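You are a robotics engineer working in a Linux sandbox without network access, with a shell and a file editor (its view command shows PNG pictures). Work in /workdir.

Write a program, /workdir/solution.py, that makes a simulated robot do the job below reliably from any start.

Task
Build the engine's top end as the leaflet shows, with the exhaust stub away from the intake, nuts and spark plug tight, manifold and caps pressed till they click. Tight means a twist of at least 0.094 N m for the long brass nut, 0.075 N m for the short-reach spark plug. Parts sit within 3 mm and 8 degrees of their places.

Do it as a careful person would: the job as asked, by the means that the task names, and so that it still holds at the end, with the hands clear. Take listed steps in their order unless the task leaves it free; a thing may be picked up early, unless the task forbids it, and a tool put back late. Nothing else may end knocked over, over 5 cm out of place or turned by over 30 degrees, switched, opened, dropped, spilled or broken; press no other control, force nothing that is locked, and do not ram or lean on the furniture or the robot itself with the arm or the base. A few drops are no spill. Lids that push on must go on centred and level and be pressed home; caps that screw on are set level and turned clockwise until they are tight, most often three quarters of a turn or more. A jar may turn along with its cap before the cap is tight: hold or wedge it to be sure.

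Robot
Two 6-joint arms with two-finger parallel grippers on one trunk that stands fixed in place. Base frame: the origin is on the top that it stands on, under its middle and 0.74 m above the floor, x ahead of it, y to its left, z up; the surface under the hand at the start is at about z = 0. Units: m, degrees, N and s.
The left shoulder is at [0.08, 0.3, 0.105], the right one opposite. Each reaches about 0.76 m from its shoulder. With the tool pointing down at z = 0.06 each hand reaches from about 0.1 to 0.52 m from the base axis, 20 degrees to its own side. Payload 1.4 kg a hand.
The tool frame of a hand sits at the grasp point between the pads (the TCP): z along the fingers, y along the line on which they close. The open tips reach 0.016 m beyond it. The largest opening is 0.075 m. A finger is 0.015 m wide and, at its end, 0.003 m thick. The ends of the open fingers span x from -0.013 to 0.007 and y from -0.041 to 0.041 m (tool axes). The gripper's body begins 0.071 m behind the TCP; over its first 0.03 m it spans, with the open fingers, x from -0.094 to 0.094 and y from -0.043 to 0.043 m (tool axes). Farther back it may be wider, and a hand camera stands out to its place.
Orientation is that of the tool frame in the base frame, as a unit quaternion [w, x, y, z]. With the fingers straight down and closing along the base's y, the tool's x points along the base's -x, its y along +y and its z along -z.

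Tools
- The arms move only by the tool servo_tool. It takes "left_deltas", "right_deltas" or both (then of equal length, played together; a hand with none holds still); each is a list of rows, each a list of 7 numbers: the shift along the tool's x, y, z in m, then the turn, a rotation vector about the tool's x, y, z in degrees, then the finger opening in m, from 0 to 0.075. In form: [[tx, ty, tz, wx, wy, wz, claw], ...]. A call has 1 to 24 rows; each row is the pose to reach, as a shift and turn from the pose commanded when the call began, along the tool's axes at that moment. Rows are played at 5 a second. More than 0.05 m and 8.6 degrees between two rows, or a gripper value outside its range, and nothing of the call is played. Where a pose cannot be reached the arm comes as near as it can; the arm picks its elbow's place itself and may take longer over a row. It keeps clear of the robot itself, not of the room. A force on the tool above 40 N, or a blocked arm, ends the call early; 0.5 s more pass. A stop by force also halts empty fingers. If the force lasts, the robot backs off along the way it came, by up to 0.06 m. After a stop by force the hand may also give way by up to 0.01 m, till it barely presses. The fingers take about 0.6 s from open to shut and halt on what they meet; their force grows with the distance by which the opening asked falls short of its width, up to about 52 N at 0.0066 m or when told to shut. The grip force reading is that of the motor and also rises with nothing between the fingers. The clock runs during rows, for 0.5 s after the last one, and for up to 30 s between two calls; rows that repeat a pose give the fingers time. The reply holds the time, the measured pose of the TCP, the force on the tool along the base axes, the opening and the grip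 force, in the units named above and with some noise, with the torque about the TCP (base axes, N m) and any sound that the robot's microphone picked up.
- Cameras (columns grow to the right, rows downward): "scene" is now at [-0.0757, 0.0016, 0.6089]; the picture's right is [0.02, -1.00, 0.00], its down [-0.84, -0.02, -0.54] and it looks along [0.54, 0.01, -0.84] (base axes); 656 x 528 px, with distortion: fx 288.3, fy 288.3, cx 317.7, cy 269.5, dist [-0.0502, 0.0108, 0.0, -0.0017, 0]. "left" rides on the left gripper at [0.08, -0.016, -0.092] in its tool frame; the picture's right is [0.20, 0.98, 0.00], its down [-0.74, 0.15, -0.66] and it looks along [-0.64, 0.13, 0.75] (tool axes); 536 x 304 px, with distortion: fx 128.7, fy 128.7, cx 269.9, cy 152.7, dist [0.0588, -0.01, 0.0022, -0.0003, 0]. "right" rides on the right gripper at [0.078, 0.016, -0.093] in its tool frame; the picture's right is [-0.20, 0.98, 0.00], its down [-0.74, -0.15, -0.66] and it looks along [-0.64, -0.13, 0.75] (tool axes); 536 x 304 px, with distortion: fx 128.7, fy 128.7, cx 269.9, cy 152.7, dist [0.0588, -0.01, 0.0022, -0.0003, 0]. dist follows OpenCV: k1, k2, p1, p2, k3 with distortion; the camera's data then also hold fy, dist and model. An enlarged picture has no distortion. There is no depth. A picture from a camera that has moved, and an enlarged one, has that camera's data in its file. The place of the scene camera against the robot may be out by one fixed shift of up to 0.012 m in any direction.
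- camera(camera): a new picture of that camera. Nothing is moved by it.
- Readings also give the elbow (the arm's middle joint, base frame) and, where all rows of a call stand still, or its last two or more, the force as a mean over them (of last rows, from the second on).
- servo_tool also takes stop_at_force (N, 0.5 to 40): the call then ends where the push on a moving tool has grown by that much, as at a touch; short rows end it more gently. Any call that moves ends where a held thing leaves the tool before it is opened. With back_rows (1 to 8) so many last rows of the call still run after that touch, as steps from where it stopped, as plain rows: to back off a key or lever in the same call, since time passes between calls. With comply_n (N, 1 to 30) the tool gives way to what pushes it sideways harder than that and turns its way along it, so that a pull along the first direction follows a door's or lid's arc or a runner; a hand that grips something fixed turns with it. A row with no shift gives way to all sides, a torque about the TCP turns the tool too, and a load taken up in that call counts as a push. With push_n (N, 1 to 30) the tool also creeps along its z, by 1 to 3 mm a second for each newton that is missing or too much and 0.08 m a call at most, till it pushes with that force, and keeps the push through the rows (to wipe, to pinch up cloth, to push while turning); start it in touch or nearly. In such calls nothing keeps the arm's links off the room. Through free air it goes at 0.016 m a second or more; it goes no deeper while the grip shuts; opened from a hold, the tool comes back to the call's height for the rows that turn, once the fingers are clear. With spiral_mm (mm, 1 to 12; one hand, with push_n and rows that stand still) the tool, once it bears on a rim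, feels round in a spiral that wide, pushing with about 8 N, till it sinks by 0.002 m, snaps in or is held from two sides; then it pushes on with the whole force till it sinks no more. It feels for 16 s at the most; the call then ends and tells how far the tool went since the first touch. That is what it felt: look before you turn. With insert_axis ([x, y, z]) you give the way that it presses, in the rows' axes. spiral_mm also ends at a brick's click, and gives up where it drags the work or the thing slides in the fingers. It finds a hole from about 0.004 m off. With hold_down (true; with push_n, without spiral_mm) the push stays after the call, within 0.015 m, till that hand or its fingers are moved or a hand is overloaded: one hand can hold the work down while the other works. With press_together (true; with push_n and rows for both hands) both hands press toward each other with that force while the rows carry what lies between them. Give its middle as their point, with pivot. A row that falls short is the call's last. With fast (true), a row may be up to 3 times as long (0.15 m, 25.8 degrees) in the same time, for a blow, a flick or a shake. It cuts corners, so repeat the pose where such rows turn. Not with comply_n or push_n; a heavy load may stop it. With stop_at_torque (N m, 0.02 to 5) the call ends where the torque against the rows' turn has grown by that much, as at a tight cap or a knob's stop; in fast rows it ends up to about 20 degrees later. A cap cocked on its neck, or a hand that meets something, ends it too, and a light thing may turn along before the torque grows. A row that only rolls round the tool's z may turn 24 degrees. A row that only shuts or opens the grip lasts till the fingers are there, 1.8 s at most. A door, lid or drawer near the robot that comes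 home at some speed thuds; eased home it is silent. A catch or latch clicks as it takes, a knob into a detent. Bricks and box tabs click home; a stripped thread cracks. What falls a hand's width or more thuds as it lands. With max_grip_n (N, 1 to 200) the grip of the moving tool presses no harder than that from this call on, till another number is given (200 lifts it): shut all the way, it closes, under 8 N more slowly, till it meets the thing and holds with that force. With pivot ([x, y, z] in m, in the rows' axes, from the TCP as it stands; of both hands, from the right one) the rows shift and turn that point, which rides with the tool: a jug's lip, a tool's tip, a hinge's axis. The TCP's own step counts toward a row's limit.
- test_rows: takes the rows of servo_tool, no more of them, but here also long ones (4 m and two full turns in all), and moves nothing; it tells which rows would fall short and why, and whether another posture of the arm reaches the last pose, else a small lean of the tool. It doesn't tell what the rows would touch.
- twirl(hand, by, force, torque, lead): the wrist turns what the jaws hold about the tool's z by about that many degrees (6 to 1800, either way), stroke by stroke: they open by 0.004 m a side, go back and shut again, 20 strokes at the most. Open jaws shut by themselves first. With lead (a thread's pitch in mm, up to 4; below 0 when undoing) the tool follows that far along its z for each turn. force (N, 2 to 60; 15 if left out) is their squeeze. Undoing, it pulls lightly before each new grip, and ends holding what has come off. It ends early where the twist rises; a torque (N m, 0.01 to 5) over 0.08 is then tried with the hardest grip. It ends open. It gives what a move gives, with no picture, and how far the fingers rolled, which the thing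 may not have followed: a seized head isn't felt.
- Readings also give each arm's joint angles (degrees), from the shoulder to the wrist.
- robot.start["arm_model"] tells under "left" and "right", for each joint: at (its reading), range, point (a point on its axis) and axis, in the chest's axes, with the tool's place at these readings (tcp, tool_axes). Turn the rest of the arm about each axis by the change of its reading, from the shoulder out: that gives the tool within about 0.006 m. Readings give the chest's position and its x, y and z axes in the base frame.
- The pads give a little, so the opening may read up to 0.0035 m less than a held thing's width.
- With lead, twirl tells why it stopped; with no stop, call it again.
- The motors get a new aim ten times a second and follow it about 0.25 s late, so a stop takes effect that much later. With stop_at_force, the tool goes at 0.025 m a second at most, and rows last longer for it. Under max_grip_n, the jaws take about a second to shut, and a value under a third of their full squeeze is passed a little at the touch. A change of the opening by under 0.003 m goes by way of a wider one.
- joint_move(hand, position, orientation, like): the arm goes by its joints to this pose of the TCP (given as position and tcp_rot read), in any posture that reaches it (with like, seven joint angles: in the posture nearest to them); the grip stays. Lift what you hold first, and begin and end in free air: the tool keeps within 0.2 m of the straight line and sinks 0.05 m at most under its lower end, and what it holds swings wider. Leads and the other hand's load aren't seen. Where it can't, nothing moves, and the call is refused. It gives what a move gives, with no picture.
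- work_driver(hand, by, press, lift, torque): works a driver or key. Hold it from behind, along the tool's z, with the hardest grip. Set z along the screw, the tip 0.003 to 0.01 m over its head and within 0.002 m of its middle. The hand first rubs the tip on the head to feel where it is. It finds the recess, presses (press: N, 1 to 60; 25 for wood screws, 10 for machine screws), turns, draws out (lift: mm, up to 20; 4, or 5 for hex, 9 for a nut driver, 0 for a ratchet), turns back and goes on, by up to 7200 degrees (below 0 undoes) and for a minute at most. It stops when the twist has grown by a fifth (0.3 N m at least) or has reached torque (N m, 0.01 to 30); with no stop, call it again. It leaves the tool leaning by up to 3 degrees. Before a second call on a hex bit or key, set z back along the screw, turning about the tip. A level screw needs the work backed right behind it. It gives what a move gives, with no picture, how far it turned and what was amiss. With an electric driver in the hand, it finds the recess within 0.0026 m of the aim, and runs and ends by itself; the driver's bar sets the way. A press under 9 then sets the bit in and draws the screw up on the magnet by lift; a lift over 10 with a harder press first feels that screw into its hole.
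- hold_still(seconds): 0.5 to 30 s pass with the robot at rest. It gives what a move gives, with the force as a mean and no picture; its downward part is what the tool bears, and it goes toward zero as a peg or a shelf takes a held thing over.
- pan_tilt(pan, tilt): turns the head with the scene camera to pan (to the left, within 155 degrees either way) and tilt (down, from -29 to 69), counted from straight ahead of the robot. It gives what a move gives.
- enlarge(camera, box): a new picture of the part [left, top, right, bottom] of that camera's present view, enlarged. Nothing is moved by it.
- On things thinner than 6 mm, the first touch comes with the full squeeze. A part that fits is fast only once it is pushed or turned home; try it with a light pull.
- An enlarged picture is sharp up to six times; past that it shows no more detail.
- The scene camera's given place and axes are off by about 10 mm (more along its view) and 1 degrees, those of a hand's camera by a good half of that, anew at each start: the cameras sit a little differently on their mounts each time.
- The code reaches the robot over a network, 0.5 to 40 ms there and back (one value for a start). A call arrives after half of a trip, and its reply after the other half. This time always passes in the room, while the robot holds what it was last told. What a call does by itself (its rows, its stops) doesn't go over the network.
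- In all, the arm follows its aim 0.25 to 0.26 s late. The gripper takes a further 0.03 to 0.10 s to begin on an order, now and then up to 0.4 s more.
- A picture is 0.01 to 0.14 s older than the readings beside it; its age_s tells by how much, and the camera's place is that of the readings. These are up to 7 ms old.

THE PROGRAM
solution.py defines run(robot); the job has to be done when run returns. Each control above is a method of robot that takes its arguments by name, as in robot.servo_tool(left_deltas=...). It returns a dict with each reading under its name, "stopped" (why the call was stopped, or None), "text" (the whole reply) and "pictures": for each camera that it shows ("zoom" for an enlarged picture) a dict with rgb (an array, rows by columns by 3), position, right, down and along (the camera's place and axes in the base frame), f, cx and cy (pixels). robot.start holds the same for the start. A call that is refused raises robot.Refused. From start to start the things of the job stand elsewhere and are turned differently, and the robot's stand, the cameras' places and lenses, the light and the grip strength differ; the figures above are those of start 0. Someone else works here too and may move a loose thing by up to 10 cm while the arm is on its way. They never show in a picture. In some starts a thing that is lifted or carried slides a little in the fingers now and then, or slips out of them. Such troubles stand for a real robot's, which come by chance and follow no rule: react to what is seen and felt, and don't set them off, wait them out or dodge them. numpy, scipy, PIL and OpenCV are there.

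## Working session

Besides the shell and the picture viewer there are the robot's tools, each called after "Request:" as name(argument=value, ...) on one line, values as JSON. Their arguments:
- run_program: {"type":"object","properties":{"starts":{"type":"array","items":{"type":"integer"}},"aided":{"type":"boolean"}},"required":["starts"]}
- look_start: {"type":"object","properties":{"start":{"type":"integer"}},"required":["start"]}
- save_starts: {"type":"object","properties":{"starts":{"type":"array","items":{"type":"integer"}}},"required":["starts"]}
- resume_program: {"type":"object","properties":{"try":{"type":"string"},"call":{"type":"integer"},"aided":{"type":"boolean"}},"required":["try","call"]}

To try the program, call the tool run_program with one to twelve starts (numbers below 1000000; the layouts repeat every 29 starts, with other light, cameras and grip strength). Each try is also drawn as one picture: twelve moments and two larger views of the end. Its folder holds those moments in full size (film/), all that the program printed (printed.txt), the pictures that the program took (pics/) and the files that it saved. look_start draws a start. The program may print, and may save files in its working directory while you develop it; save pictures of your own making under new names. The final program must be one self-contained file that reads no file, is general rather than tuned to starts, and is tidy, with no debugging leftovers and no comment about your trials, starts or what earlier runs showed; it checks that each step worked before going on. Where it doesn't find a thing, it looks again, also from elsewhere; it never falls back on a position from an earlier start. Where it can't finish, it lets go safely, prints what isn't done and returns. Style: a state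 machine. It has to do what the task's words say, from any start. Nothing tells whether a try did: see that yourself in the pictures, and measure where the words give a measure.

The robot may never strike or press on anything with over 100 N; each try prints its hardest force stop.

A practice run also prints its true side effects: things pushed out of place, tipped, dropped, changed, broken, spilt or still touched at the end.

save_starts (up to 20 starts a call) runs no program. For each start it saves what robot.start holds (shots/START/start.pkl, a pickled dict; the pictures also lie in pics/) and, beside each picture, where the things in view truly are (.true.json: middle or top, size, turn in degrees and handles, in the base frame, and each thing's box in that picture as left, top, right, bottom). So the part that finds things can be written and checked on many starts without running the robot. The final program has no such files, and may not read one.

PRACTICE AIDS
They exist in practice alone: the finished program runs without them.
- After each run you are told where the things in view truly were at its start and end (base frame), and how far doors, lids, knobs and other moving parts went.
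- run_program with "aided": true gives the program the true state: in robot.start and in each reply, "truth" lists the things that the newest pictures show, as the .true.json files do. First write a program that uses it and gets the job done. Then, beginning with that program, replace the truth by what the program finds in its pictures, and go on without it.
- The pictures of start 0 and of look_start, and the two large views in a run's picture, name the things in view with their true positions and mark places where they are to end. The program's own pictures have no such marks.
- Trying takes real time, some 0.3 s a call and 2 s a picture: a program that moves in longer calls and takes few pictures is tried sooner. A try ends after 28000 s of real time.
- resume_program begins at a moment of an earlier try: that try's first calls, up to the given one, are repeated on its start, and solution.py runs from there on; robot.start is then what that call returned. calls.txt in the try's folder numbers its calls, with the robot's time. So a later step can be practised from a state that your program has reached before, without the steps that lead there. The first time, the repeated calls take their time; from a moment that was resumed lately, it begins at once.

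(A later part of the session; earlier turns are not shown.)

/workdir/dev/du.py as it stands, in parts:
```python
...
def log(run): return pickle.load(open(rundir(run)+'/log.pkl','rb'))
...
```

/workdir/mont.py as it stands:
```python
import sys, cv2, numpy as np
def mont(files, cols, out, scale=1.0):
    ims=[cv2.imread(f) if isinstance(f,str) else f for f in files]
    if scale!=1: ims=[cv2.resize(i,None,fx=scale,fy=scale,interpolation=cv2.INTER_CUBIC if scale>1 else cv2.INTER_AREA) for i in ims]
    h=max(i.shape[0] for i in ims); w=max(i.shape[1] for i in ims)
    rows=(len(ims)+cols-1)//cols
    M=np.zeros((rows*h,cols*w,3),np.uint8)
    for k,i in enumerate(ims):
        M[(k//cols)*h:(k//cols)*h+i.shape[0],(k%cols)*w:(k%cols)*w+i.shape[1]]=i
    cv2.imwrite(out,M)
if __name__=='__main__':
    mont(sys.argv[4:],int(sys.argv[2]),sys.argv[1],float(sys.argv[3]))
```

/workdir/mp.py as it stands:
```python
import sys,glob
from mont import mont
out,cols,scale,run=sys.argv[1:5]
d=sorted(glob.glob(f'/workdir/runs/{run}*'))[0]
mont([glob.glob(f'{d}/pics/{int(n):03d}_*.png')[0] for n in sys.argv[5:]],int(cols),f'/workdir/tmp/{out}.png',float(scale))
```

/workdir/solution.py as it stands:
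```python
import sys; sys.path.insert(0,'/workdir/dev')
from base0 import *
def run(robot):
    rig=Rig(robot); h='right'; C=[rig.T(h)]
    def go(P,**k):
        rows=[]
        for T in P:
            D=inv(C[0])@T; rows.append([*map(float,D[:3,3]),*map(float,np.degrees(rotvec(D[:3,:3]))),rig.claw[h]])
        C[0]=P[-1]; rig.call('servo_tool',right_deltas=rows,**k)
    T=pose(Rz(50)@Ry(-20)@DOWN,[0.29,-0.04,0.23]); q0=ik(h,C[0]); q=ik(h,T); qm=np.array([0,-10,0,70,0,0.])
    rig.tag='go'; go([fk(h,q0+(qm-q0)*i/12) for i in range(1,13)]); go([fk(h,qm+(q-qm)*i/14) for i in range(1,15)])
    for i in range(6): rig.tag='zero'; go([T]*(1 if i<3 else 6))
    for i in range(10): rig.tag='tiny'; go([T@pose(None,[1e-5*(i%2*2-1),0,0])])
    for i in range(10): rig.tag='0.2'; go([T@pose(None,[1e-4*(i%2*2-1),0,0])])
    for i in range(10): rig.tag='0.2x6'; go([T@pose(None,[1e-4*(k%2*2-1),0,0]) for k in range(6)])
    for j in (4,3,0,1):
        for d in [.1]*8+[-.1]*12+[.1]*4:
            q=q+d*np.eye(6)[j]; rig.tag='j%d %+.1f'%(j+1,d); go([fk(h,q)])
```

```bash
cd /workdir && python3 -c "
import sys; sys.path.insert(0,'dev')
from du import *
L=log((6,0))
for e in L:
    c=e['call']; print(e['n'],e['tag'],c[0],{k:(np.round(v,0).tolist() if k=='box' else v) for k,v in c[1].items() if 'deltas' not in k})
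print(L[0]['text'])
print(L[0].keys())
"; df -h /workdir | tail -1; du -sh runs
```

```text
1 None pan_tilt {'pan': 0, 'tilt': 64}
2 None servo_tool {}
3 None servo_tool {}
4 ('own', 'left', 0.01) enlarge {'camera': 'left', 'box': [153.0, 113.0, 386.0, 245.0]}
5 ('own', 'left', 0.01) servo_tool {}
6 ('own', 'left', 0.04) enlarge {'camera': 'left', 'box': [153.0, 113.0, 386.0, 245.0]}
7 ('own', 'left', 0.04) servo_tool {}
8 ('own', 'left', 0.07) enlarge {'camera': 'left', 'box': [153.0, 113.0, 386.0, 245.0]}
9 ('own', 'left', 0.07) servo_tool {}
10 ('own', 'left', 0.07) servo_tool {}
11 ('own', 'left', 0.07) servo_tool {}
12 ('own', 'right', 0.01) enlarge {'camera': 'right', 'box': [154.0, 109.0, 387.0, 241.0]}
13 ('own', 'right', 0.01) servo_tool {}
14 ('own', 'right', 0.04) enlarge {'camera': 'right', 'box': [154.0, 109.0, 387.0, 241.0]}
15 ('own', 'right', 0.04) servo_tool {}
16 ('own', 'right', 0.07) enlarge {'camera': 'right', 'box': [154.0, 109.0, 387.0, 241.0]}
17 ('own', 'right', 0.07) servo_tool {}
18 ('full',) camera {'camera': 'scene'}
19 ('tile',) enlarge {'camera': 'scene', 'box': [44.0, 131.0, 224.0, 276.0]}
20 ('tile',) enlarge {'camera': 'scene', 'box': [166.0, 131.0, 346.0, 276.0]}
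21 ('tile',) enlarge {'camera': 'scene', 'box': [289.0, 131.0, 469.0, 276.0]}
22 ('tile',) enlarge {'camera': 'scene', 'box': [411.0, 131.0, 592.0, 276.0]}
23 ('tile',) enlarge {'camera': 'scene', 'box': [44.0, 193.0, 224.0, 338.0]}
24 ('tile',) enlarge {'camera': 'scene', 'box': [166.0, 193.0, 346.0, 338.0]}
25 ('tile',) enlarge {'camera': 'scene', 'box': [289.0, 193.0, 469.0, 338.0]}
26 ('tile',) enlarge {'camera': 'scene', 'box': [411.0, 193.0, 592.0, 338.0]}
27 ('tile',) enlarge {'camera': 'scene', 'box': [44.0, 255.0, 224.0, 400.0]}
28 ('tile',) enlarge {'camera': 'scene', 'box': [166.0, 255.0, 346.0, 400.0]}
29 ('tile',) enlarge {'camera': 'scene', 'box': [289.0, 255.0, 469.0, 400.0]}
30 ('tile',) enlarge {'camera': 'scene', 'box': [411.0, 255.0, 592.0, 400.0]}
31 ('engine', 'scene', array([ 0.3243, -0.0024,  0.    ])) enlarge {'camera': 'scene', 'box': [260.0, 150.0, 395.0, 259.0]}
32 ('engine', 'scene', array([ 0.3243, -0.0024,  0.    ])) servo_tool {}
33 ('engine', 'scene', array([ 0.3243, -0.0024,  0.    ])) servo_tool {}
34 ('engine', 'scene', array([ 0.3243, -0.0024,  0.    ])) servo_tool {}
35 ('engine', 'right', array([ 0.3243, -0.0024,  0.    ]), array([[-0.6018, -0.7477,  0.2806,  0.3044],
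       [-0.6777,  0.664 ,  0.316 , -0.0248],
       [-0.4226,  0.    , -0.9063,  0.23  ],
       [ 0.    ,  0.    ,  0.    ,  1.    ]])) enlarge {'camera': 'right', 'box': [124.0, 0.0, 392.0, 152.0]}
36 ('engine', 'right', array([ 0.3243, -0.0024,  0.    ]), array([[-0.6018, -0.7477,  0.2806,  0.3044],
       [-0.6777,  0.664 ,  0.316 , -0.0248],
       [-0.4226,  0.    , -0.9063,  0.23  ],
       [ 0.    ,  0.    ,  0.    ,  1.    ]])) servo_tool {}
37 ('engine', 'right', array([ 0.3243, -0.0024,  0.    ]), array([[-0.6018, -0.7477,  0.2806,  0.3044],
       [-0.6777,  0.664 ,  0.316 , -0.0248],
       [-0.4226,  0.    , -0.9063,  0.23  ],
       [ 0.    ,  0.    ,  0.    ,  1.    ]])) servo_tool {}
38 ('engine', 'right', array([ 0.3243, -0.0024,  0.    ]), array([[-0.916 ,  0.3306,  0.2271,  0.3094],
       [ 0.3837,  0.8874,  0.2557,  0.0109],
       [-0.117 ,  0.3214, -0.9397,  0.24  ],
       [ 0.    ,  0.    ,  0.    ,  1.    ]])) enlarge {'camera': 'right', 'box': [99.0, 33.0, 367.0, 185.0]}
39 ('engine', 'right', array([ 0.3243, -0.0024,  0.    ]), array([[-0.916 ,  0.3306,  0.2271,  0.3094],
       [ 0.3837,  0.8874,  0.2557,  0.0109],
       [-0.117 ,  0.3214, -0.9397,  0.24  ],
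       [ 0.    ,  0.    ,  0.    ,  1.    ]])) servo_tool {}
40 ('engine', 'right', array([ 0.3243, -0.0024,  0.    ]), array([[-0.916 ,  0.3306,  0.2271,  0.3094],
       [ 0.3837,  0.8874,  0.2557,  0.0109],
       [-0.117 ,  0.3214, -0.9397,  0.24  ],
       [ 0.    ,  0.    ,  0.    ,  1.    ]])) servo_tool {}
41 ('engine', 'right', array([ 0.3243, -0.0024,  0.    ]), array([[ 0.4892, -0.8421,  0.2271,  0.3393],
       [-0.8643, -0.4331,  0.2557, -0.0157],
       [-0.117 , -0.3214, -0.9397,  0.24  ],
       [ 0.    ,  0.    ,  0.    ,  1.    ]])) enlarge {'camera': 'right', 'box': [172.0, 6.0, 440.0, 158.0]}
42 ('engine', 'right', array([ 0.3243, -0.0024,  0.    ]), array([[ 0.4892, -0.8421,  0.2271,  0.3393],
       [-0.8643, -0.4331,  0.2557, -0.0157],
       [-0.117 , -0.3214, -0.9397,  0.24  ],
       [ 0.    ,  0.    ,  0.    ,  1.    ]])) servo_tool {}
43 ('engine', 'right', array([ 0.3243, -0.0024,  0.    ]), array([[ 0.4892, -0.8421,  0.2271,  0.3393],
       [-0.8643, -0.4331,  0.2557, -0.0157],
       [-0.117 , -0.3214, -0.9397,  0.24  ],
       [ 0.    ,  0.    ,  0.    ,  1.    ]])) servo_tool {}
44 ('engine', 'right', array([ 0.3243, -0.0024,  0.    ]), array([[-0.4268, -0.8766,  0.2223,  0.2845],
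       [-0.4806,  0.4281,  0.7653, -0.0472],
       [-0.766 ,  0.2198, -0.604 ,  0.25  ],
       [ 0.    ,  0.    ,  0.    ,  1.    ]])) enlarge {'camera': 'right', 'box': [73.0, 0.0, 341.0, 152.0]}
45 ('engine', 'right', array([ 0.3243, -0.0024,  0.    ]), array([[-0.4268, -0.8766,  0.2223,  0.2845],
       [-0.4806,  0.4281,  0.7653, -0.0472],
       [-0.766 ,  0.2198, -0.604 ,  0.25  ],
       [ 0.    ,  0.    ,  0.    ,  1.    ]])) servo_tool {}
46 ('engine', 'right', array([ 0.3243, -0.0024,  0.    ]), array([[-0.4268, -0.8766,  0.2223,  0.2845],
       [-0.4806,  0.4281,  0.7653, -0.0472],
       [-0.766 ,  0.2198, -0.604 ,  0.25  ],
       [ 0.    ,  0.    ,  0.    ,  1.    ]])) servo_tool {}
47 ('engine', 'right', array([ 0.3243, -0.0024,  0.    ]), array([[-0.1919, -0.685 ,  0.7028,  0.2911],
       [-0.8985,  0.4107,  0.155 , -0.0398],
       [-0.3948, -0.6018, -0.6943,  0.27  ],
       [ 0.    ,  0.    ,  0.    ,  1.    ]])) enlarge {'camera': 'right', 'box': [196.0, 0.0, 464.0, 152.0]}
48 ('engine', 'right', array([ 0.3243, -0.0024,  0.    ]), array([[-0.1919, -0.685 ,  0.7028,  0.2911],
       [-0.8985,  0.4107,  0.155 , -0.0398],
       [-0.3948, -0.6018, -0.6943,  0.27  ],
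       [ 0.    ,  0.    ,  0.    ,  1.    ]])) servo_tool {}
49 ('engine', 'right', array([ 0.3243, -0.0024,  0.    ]), array([[-0.1919, -0.685 ,  0.7028,  0.2911],
       [-0.8985,  0.4107,  0.155 , -0.0398],
       [-0.3948, -0.6018, -0.6943,  0.27  ],
       [ 0.    ,  0.    ,  0.    ,  1.    ]])) servo_tool {}
50 ('engine', 'right', array([ 0.3243, -0.0024,  0.    ]), array([[-0.6495, -0.7477,  0.1381,  0.238 ],
       [-0.7314,  0.664 ,  0.1555, -0.0996],
       [-0.2079,  0.    , -0.9781,  0.15  ],
       [ 0.    ,  0.    ,  0.    ,  1.    ]])) enlarge {'camera': 'right', 'box': [141.0, 84.0, 409.0, 236.0]}
51 ('engine', 'right', array([ 0.3243, -0.0024,  0.    ]), array([[-0.6495, -0.7477,  0.1381,  0.238 ],
       [-0.7314,  0.664 ,  0.1555, -0.0996],
       [-0.2079,  0.    , -0.9781,  0.15  ],
       [ 0.    ,  0.    ,  0.    ,  1.    ]])) servo_tool {}
52 ('engine', 'right', array([ 0.3243, -0.0024,  0.    ]), array([[-0.6495, -0.7477,  0.1381,  0.238 ],
       [-0.7314,  0.664 ,  0.1555, -0.0996],
       [-0.2079,  0.    , -0.9781,  0.15  ],
       [ 0.    ,  0.    ,  0.    ,  1.    ]])) servo_tool {}
53 ('engine', 'right', array([ 0.3243, -0.0024,  0.    ]), array([[-0.9416, -0.1859,  0.2806,  0.2446],
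       [-0.0923,  0.9443,  0.316 , -0.0921],
       [-0.3237,  0.2717, -0.9063,  0.15  ],
       [ 0.    ,  0.    ,  0.    ,  1.    ]])) enlarge {'camera': 'right', 'box': [162.0, 58.0, 430.0, 210.0]}
54 ('engine', 'right', array([ 0.3243, -0.0024,  0.    ]), array([[-0.9416, -0.1859,  0.2806,  0.2446],
       [-0.0923,  0.9443,  0.316 , -0.0921],
       [-0.3237,  0.2717, -0.9063,  0.15  ],
       [ 0.    ,  0.    ,  0.    ,  1.    ]])) servo_tool {}
55 ('engine', 'right', array([ 0.3243, -0.0024,  0.    ]), array([[-0.9416, -0.1859,  0.2806,  0.2446],
       [-0.0923,  0.9443,  0.316 , -0.0921],
       [-0.3237,  0.2717, -0.9063,  0.15  ],
       [ 0.    ,  0.    ,  0.    ,  1.    ]])) servo_tool {}
56 ('engine', 'right', array([ 0.3243, -0.0024,  0.    ]), array([[-0.9416, -0.1859,  0.2806,  0.2446],
       [-0.0923,  0.9443,  0.316 , -0.0921],
       [-0.3237,  0.2717, -0.9063,  0.15  ],
       [ 0.    ,  0.    ,  0.    ,  1.    ]])) servo_tool {}
57 ('engine', 'right', array([ 0.3243, -0.0024,  0.    ]), array([[-0.9416, -0.1859,  0.2806,  0.2446],
       [-0.0923,  0.9443,  0.316 , -0.0921],
       [-0.3237,  0.2717, -0.9063,  0.15  ],
       [ 0.    ,  0.    ,  0.    ,  1.    ]])) servo_tool {}
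58 ('engine', 'left', array([ 0.3243, -0.0024,  0.    ]), array([[-0.5965,  0.7529,  0.2781,  0.3046],
       [ 0.6824,  0.6581, -0.3182,  0.0202],
       [-0.4226,  0.    , -0.9063,  0.23  ],
       [ 0.    ,  0.    ,  0.    ,  1.    ]])) enlarge {'camera': 'left', 'box': [133.0, 6.0, 401.0, 158.0]}
59 ('engine', 'left', array([ 0.3243, -0.0024,  0.    ]), array([[-0.5965,  0.7529,  0.2781,  0.3046],
       [ 0.6824,  0.6581, -0.3182,  0.0202],
       [-0.4226,  0.    , -0.9063,  0.23  ],
       [ 0.    ,  0.    ,  0.    ,  1.    ]])) servo_tool {}
60 ('engine', 'left', array([ 0.3243, -0.0024,  0.    ]), array([[-0.5965,  0.7529,  0.2781,  0.3046],
       [ 0.6824,  0.6581, -0.3182,  0.0202],
       [-0.4226,  0.    , -0.9063,  0.23  ],
       [ 0.    ,  0.    ,  0.    ,  1.    ]])) servo_tool {}
61 ('engine', 'left', array([ 0.3243, -0.0024,  0.    ]), array([[ 0.496 ,  0.8387,  0.2251,  0.3394],
       [ 0.8604, -0.4397, -0.2575,  0.0108],
       [-0.117 ,  0.3214, -0.9397,  0.24  ],
       [ 0.    ,  0.    ,  0.    ,  1.    ]])) enlarge {'camera': 'left', 'box': [108.0, 25.0, 376.0, 177.0]}
62 ('engine', 'left', array([ 0.3243, -0.0024,  0.    ]), array([[ 0.496 ,  0.8387,  0.2251,  0.3394],
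       [ 0.8604, -0.4397, -0.2575,  0.0108],
       [-0.117 ,  0.3214, -0.9397,  0.24  ],
       [ 0.    ,  0.    ,  0.    ,  1.    ]])) servo_tool {}
63 ('engine', 'left', array([ 0.3243, -0.0024,  0.    ]), array([[ 0.496 ,  0.8387,  0.2251,  0.3394],
       [ 0.8604, -0.4397, -0.2575,  0.0108],
       [-0.117 ,  0.3214, -0.9397,  0.24  ],
       [ 0.    ,  0.    ,  0.    ,  1.    ]])) servo_tool {}
64 ('engine', 'left', array([ 0.3243, -0.0024,  0.    ]), array([[-0.919 , -0.3236,  0.2251,  0.3093],
       [-0.3765,  0.8899, -0.2575, -0.0155],
       [-0.117 , -0.3214, -0.9397,  0.24  ],
       [ 0.    ,  0.    ,  0.    ,  1.    ]])) enlarge {'camera': 'left', 'box': [160.0, 25.0, 428.0, 177.0]}
65 ('engine', 'left', array([ 0.3243, -0.0024,  0.    ]), array([[-0.919 , -0.3236,  0.2251,  0.3093],
       [-0.3765,  0.8899, -0.2575, -0.0155],
       [-0.117 , -0.3214, -0.9397,  0.24  ],
       [ 0.    ,  0.    ,  0.    ,  1.    ]])) servo_tool {}
66 ('engine', 'left', array([ 0.3243, -0.0024,  0.    ]), array([[-0.919 , -0.3236,  0.2251,  0.3093],
       [-0.3765,  0.8899, -0.2575, -0.0155],
       [-0.117 , -0.3214, -0.9397,  0.24  ],
       [ 0.    ,  0.    ,  0.    ,  1.    ]])) servo_tool {}
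67 ('engine', 'left', array([ 0.3243, -0.0024,  0.    ]), array([[-0.423 ,  0.5351,  0.7313,  0.2848],
       [ 0.484 ,  0.8157, -0.3169,  0.0428],
       [-0.766 ,  0.2198, -0.604 ,  0.25  ],
       [ 0.    ,  0.    ,  0.    ,  1.    ]])) enlarge {'camera': 'left', 'box': [100.0, 0.0, 368.0, 152.0]}
68 ('engine', 'left', array([ 0.3243, -0.0024,  0.    ]), array([[-0.423 ,  0.5351,  0.7313,  0.2848],
       [ 0.484 ,  0.8157, -0.3169,  0.0428],
       [-0.766 ,  0.2198, -0.604 ,  0.25  ],
       [ 0.    ,  0.    ,  0.    ,  1.    ]])) servo_tool {}
69 ('engine', 'left', array([ 0.3243, -0.0024,  0.    ]), array([[-0.423 ,  0.5351,  0.7313,  0.2848],
       [ 0.484 ,  0.8157, -0.3169,  0.0428],
       [-0.766 ,  0.2198, -0.604 ,  0.25  ],
       [ 0.    ,  0.    ,  0.    ,  1.    ]])) servo_tool {}
70 ('engine', 'left', array([ 0.3243, -0.0024,  0.    ]), array([[-0.8672,  0.4937,  0.0652,  0.2914],
       [ 0.3035,  0.6278, -0.7168,  0.0353],
       [-0.3948, -0.6018, -0.6943,  0.27  ],
       [ 0.    ,  0.    ,  0.    ,  1.    ]])) enlarge {'camera': 'left', 'box': [191.0, 13.0, 459.0, 165.0]}
71 ('engine', 'left', array([ 0.3243, -0.0024,  0.    ]), array([[-0.8672,  0.4937,  0.0652,  0.2914],
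       [ 0.3035,  0.6278, -0.7168,  0.0353],
       [-0.3948, -0.6018, -0.6943,  0.27  ],
       [ 0.    ,  0.    ,  0.    ,  1.    ]])) servo_tool {}
72 ('engine', 'left', array([ 0.3243, -0.0024,  0.    ]), array([[-0.8672,  0.4937,  0.0652,  0.2914],
       [ 0.3035,  0.6278, -0.7168,  0.0353],
       [-0.3948, -0.6018, -0.6943,  0.27  ],
       [ 0.    ,  0.    ,  0.    ,  1.    ]])) servo_tool {}
73 ('engine', 'left', array([ 0.3243, -0.0024,  0.    ]), array([[-0.6438,  0.7529,  0.1368,  0.2388],
       [ 0.7364,  0.6581, -0.1565,  0.0955],
       [-0.2079,  0.    , -0.9781,  0.15  ],
       [ 0.    ,  0.    ,  0.    ,  1.    ]])) enlarge {'camera': 'left', 'box': [120.0, 90.0, 388.0, 242.0]}
74 ('engine', 'left', array([ 0.3243, -0.0024,  0.    ]), array([[-0.6438,  0.7529,  0.1368,  0.2388],
       [ 0.7364,  0.6581, -0.1565,  0.0955],
       [-0.2079,  0.    , -0.9781,  0.15  ],
       [ 0.    ,  0.    ,  0.    ,  1.    ]])) servo_tool {}
75 ('engine', 'left', array([ 0.3243, -0.0024,  0.    ]), array([[-0.6438,  0.7529,  0.1368,  0.2388],
       [ 0.7364,  0.6581, -0.1565,  0.0955],
       [-0.2079,  0.    , -0.9781,  0.15  ],
       [ 0.    ,  0.    ,  0.    ,  1.    ]])) servo_tool {}
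76 ('engine', 'left', array([ 0.3243, -0.0024,  0.    ]), array([[-0.9409,  0.1933,  0.2781,  0.2453],
       [ 0.0997,  0.9428, -0.3182,  0.088 ],
       [-0.3237, -0.2717, -0.9063,  0.15  ],
       [ 0.    ,  0.    ,  0.    ,  1.    ]])) enlarge {'camera': 'left', 'box': [95.0, 56.0, 363.0, 208.0]}
77 ('engine', 'left', array([ 0.3243, -0.0024,  0.    ]), array([[-0.9409,  0.1933,  0.2781,  0.2453],
       [ 0.0997,  0.9428, -0.3182,  0.088 ],
       [-0.3237, -0.2717, -0.9063,  0.15  ],
       [ 0.    ,  0.    ,  0.    ,  1.    ]])) servo_tool {}
time: 1.1
left_position: [0.3979, 0.2958, 0.1122]
left_tcp_rot: [-0.009, 0.0, 1.0, -0.003]
left_contact_force: [0.9, -0.3, -0.4]
left_ft_torque: [0.0, -0.03, -0.01]
left_grip_width: 0.075
left_grasp_force: 0.0
left_joint angles: [0.4, 25.6, 0.0, 76.2, 79.2, 89.6, 0.4]
left_elbow: [0.1941, 0.2991, 0.3429]
right_position: [0.399, -0.296, 0.1191]
right_tcp_rot: [-0.014, 0.0, 1.0, 0.004]
right_contact_force: [0.0, 0.1, -0.2]
right_ft_torque: [0.01, -0.02, 0.03]
right_grip_width: 0.075
right_grasp_force: 0.2
right_joint angles: [0.4, 26.5, 0.0, 73.4, 81.6, 89.6, 0.4]
right_elbow: [0.1982, -0.2992, 0.3411]
chest position: [-0.0001, 0.0001, 0.1051]
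chest axes: [[1.0, 0.0, 0.0], [0.0, 1.0, 0.0], [0.0, 0.0, 1.0]]
head pan, tilt: [0.1, 63.9]
dict_keys(['stopped', 'text', 'time', 'left_position', 'left_tcp_rot', 'left_contact_force', 'left_ft_torque', 'left_grip_width', 'left_grasp_force', 'left_joint angles', 'left_elbow', 'right_position', 'right_tcp_rot', 'right_contact_force', 'right_ft_torque', 'right_grip_width', 'right_grasp_force', 'right_joint angles', 'right_elbow', 'chest position', 'chest axes', 'head pan, tilt', 'call', 'n', 'tag', 'truth', 'pics'])
/dev/vda        252G  1.7G   80G   3% /
282M	runs
```

```bash
cd /workdir && cat runs/006_start0/solution.py | head -70; python3 - <<'E'
from mont import mont
mont([f'runs/006_start{s}/pics/021_scene.png' for s in (0,4,9,16,17,3)],3,'tmp/a.png')
E
```

```text
import sys; sys.path.insert(0,'/workdir/dev')
from base0 import *
import cv2
def run(robot):
    rig=Rig(robot)
    C={h:robot.start['pictures'][h] for h in SIDE}; T0={h:rig.T(h) for h in SIDE}
    def hz(h,P,k): zoom_at(rig,h,C[h],(T0[h]@inv(rig.T(h))@np.r_[P,1])[:3],k)
    rig.call('pan_tilt',pan=0,tilt=64)
    for h in ('left','right'):
        rig.joints(h,np.array([0,-5,0,70,0,0.]))
        for w in (0.010,0.040,0.070):
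            rig.claw[h]=w; rig.play(h,[rig.T(h)]*2); rig.tag=('own',h,w)
            hz(h,(rig.T(h)@[-0.005,0,-0.025,1])[:3],2.3)
        rig.joints(h,np.array([SIDE[h]*105,5,-5,70,0,0.]))
    rig.tag=('full',); c=rig.call('camera',camera='scene')['pictures']['scene']
    k=1050/c['f']; a,b=656/k,528/k
    uv=project(c,np.array([[0.68,0,0],[-0.07,0,0]])); v0,v1=max(uv[0,1],0),min(uv[1,1],528)
    for v in np.linspace(v0,v1-b,3):
        for u in np.linspace(max(0,c['cx']-0.95*c['f']),min(656,c['cx']+0.95*c['f'])-a,4):
            rig.tag=('tile',); rig.call('enlarge',camera='scene',box=[float(u),float(v),float(u+a),float(v+b)])
    im=c['rgb'].astype(float); m=((im[...,2]>1.35*im[...,0])&(im[...,2]>60)).astype(np.uint8)
    v,u=np.nonzero(m); K=np.array([[c['f'],0,c['cx']],[0,c['f'],c['cy']],[0,0,1]])
    x=cv2.undistortPoints(np.c_[u,v].astype(float)[:,None],K,c['dist'])[:,0]
    d=c['along']+x[:,:1]*c['right']+x[:,1:]*c['down']; P=c['position']+d*((0.008-c['position'][2])/d[:,2:])
    P=P[(P[:,0]<0.44)&(abs(P[:,1])<0.3)&(P[:,0]>0.1)]
    E=np.array([np.percentile(P[:,0],1)+0.064,np.percentile(P[:,1],99)-0.069,0])
    rig.tag=('engine','scene',E); zoom_at(rig,'scene',c,E+[0,-0.02,0.09],1400/c['f'])
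    for h in ('right','left'):
        s=SIDE[h]; a=np.degrees(np.arctan2(E[1]-0.3*s,E[0]-0.06))
        rig.joints(h,np.array([0,-10,0,70,0,0.]))
        for (back,side,z,pitch,roll,sway) in [(0.03,0,0.23,25,0,0),(0.0,0.02,0.24,20,-70,0),(0.0,-0.02,0.24,20,70,0),(0.06,0,0.25,50,0,20),(0.05,0,0.27,40,30,-25),(0.13,0,0.15,12,0,0),(0.12,0,0.15,25,40*s,0)]:
            T=pose(Rz(a)@Ry(-pitch)@Rx(sway)@Rz(roll)@DOWN,E+Rz(a)@[-back,side,z])
            if margin(h,T)<0: continue
            rig.joints(h,ik(h,T)); rig.line(h,T); rig.tag=('engine',h,E,T)
            hz(h,E+[0,-0.015,0.08],2)
        rig.joints(h,np.array([0,-10,0,70,0,0.]))[ WARN:0@0.072] global loadsave.cpp:275 findDecoder imread_('runs/006_start17/pics/021_scene.png'): can't open/read file: check file path/integrity
[ WARN:0@0.072] global loadsave.cpp:275 findDecoder imread_('runs/006_start3/pics/021_scene.png'): can't open/read file: check file path/integrity
Traceback (most recent call last):
  File "<stdin>", line 2, in <module>
  File "/workdir/mont.py", line 5, in mont
    h=max(i.shape[0] for i in ims); w=max(i.shape[1] for i in ims)
  File "/workdir/mont.py", line 5, in <genexpr>
    h=max(i.shape[0] for i in ims); w=max(i.shape[1] for i in ims)
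          ^^^^^^^
AttributeError: 'NoneType' object has no attribute 'shape'
```

View /workdir/tmp/a.png

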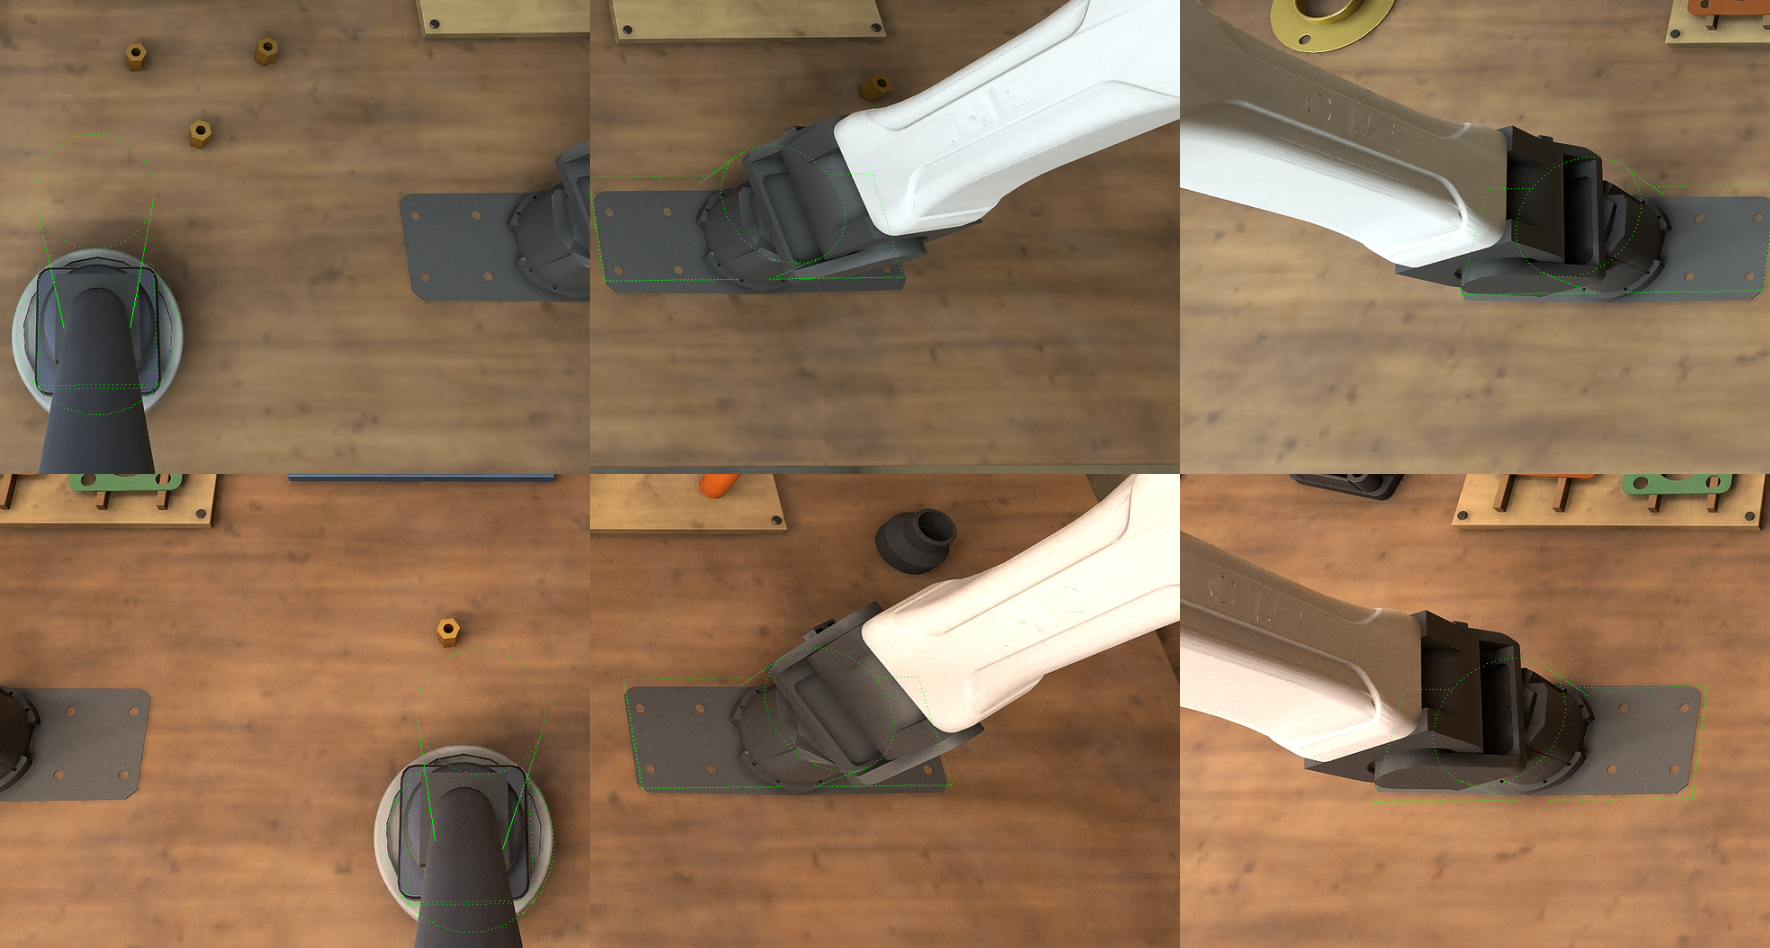

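```bash
cd /workdir && python3 - <<'E'
from mont import mont
import glob
mont([sorted(glob.glob(f'runs/006_start{s}/pics/*_scene.png'))[-1] for s in (0,4,9,16,17,3)],3,'tmp/a.png')
E
ls runs/002_start0/pics | head -30; cat runs/002_start0/calls.txt | head -20
```

```text
000_left.json
000_left.png
000_right.json
000_right.png
000_scene.json
000_scene.png
001_zoom.json
001_zoom.png
002_zoom.json
002_zoom.png
003_zoom.json
003_zoom.png
004_zoom.json
004_zoom.png
005_zoom.json
005_zoom.png
006_zoom.json
006_zoom.png
007_zoom.json
007_zoom.png
008_zoom.json
008_zoom.png
1 0.0 s enlarge
2 0.1 s enlarge
3 0.1 s enlarge
4 0.1 s enlarge
5 0.1 s enlarge
6 0.1 s enlarge
7 0.1 s enlarge
8 0.2 s enlarge
```

View /workdir/tmp/a.png

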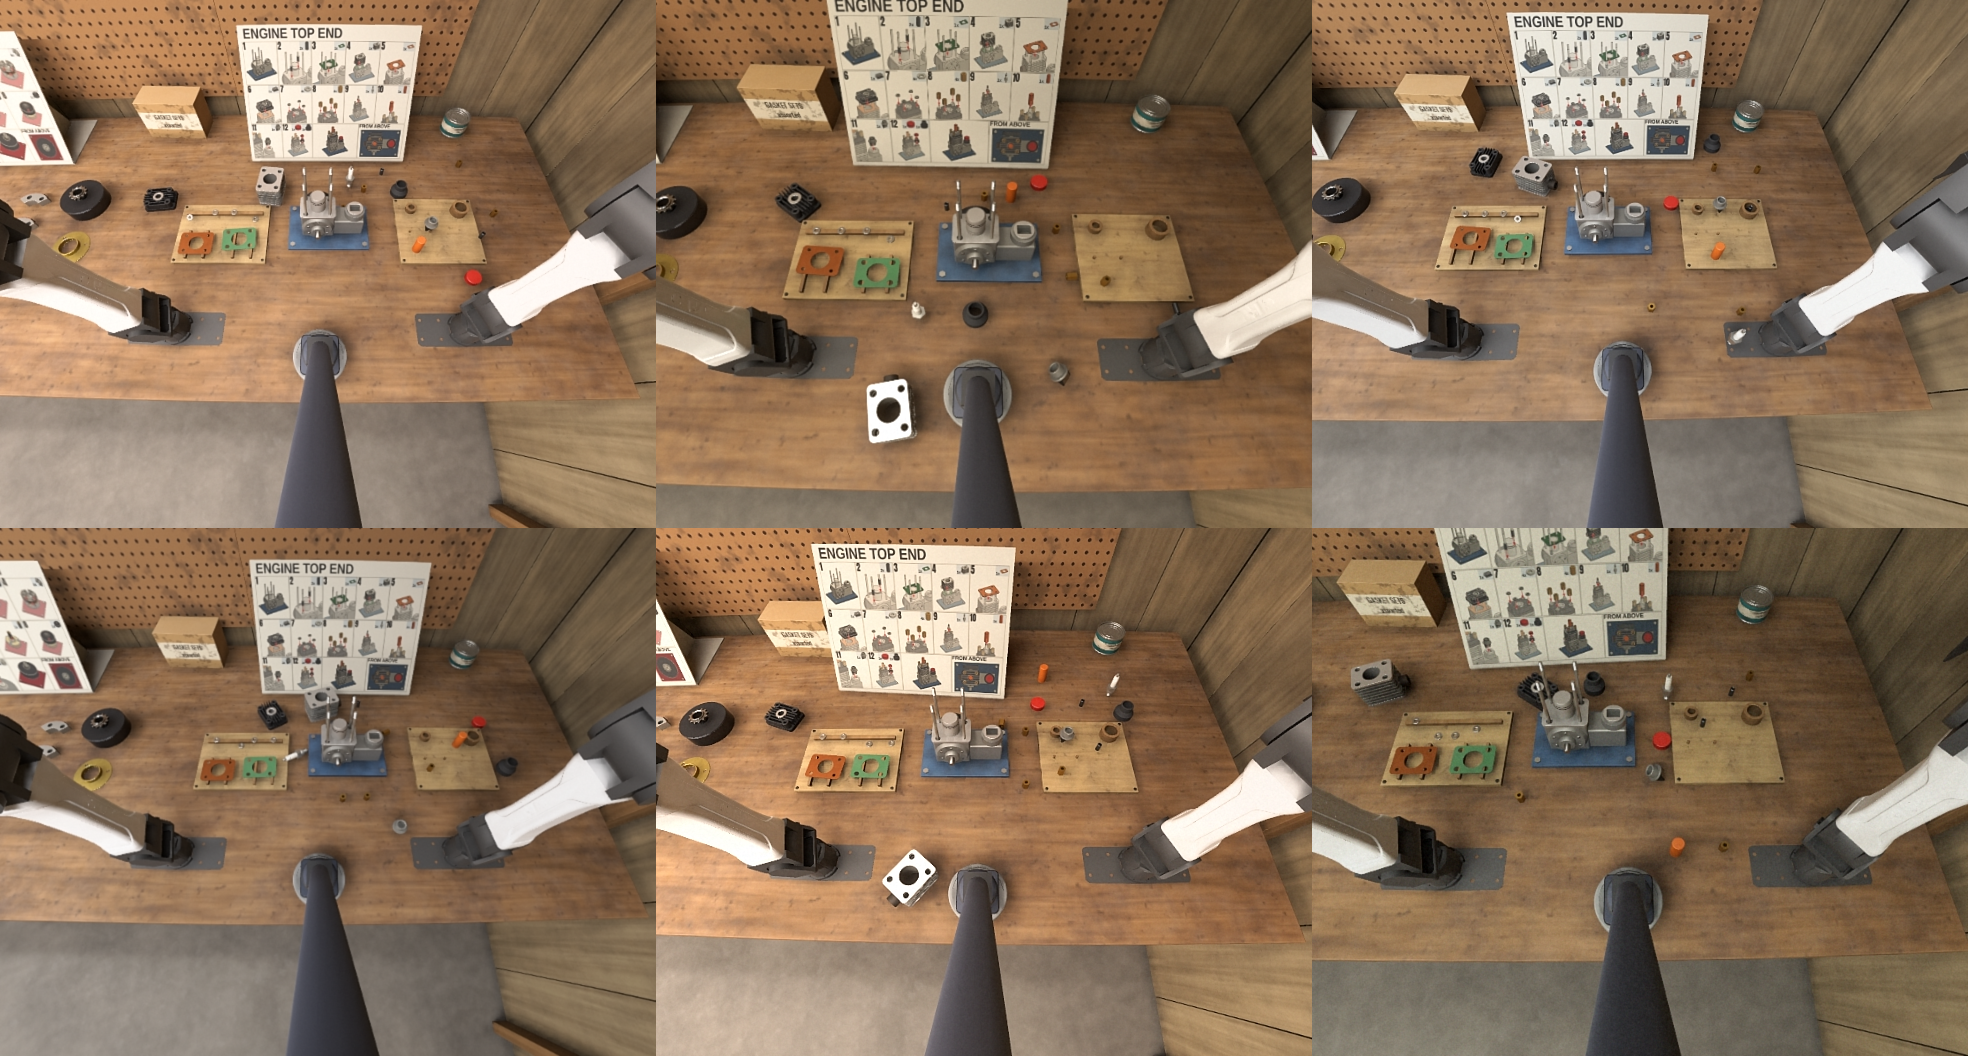

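```bash
cd /workdir && python3 mp.py a 3 1 002 1 2 3 4 5 6
```

```text
(no output)
```

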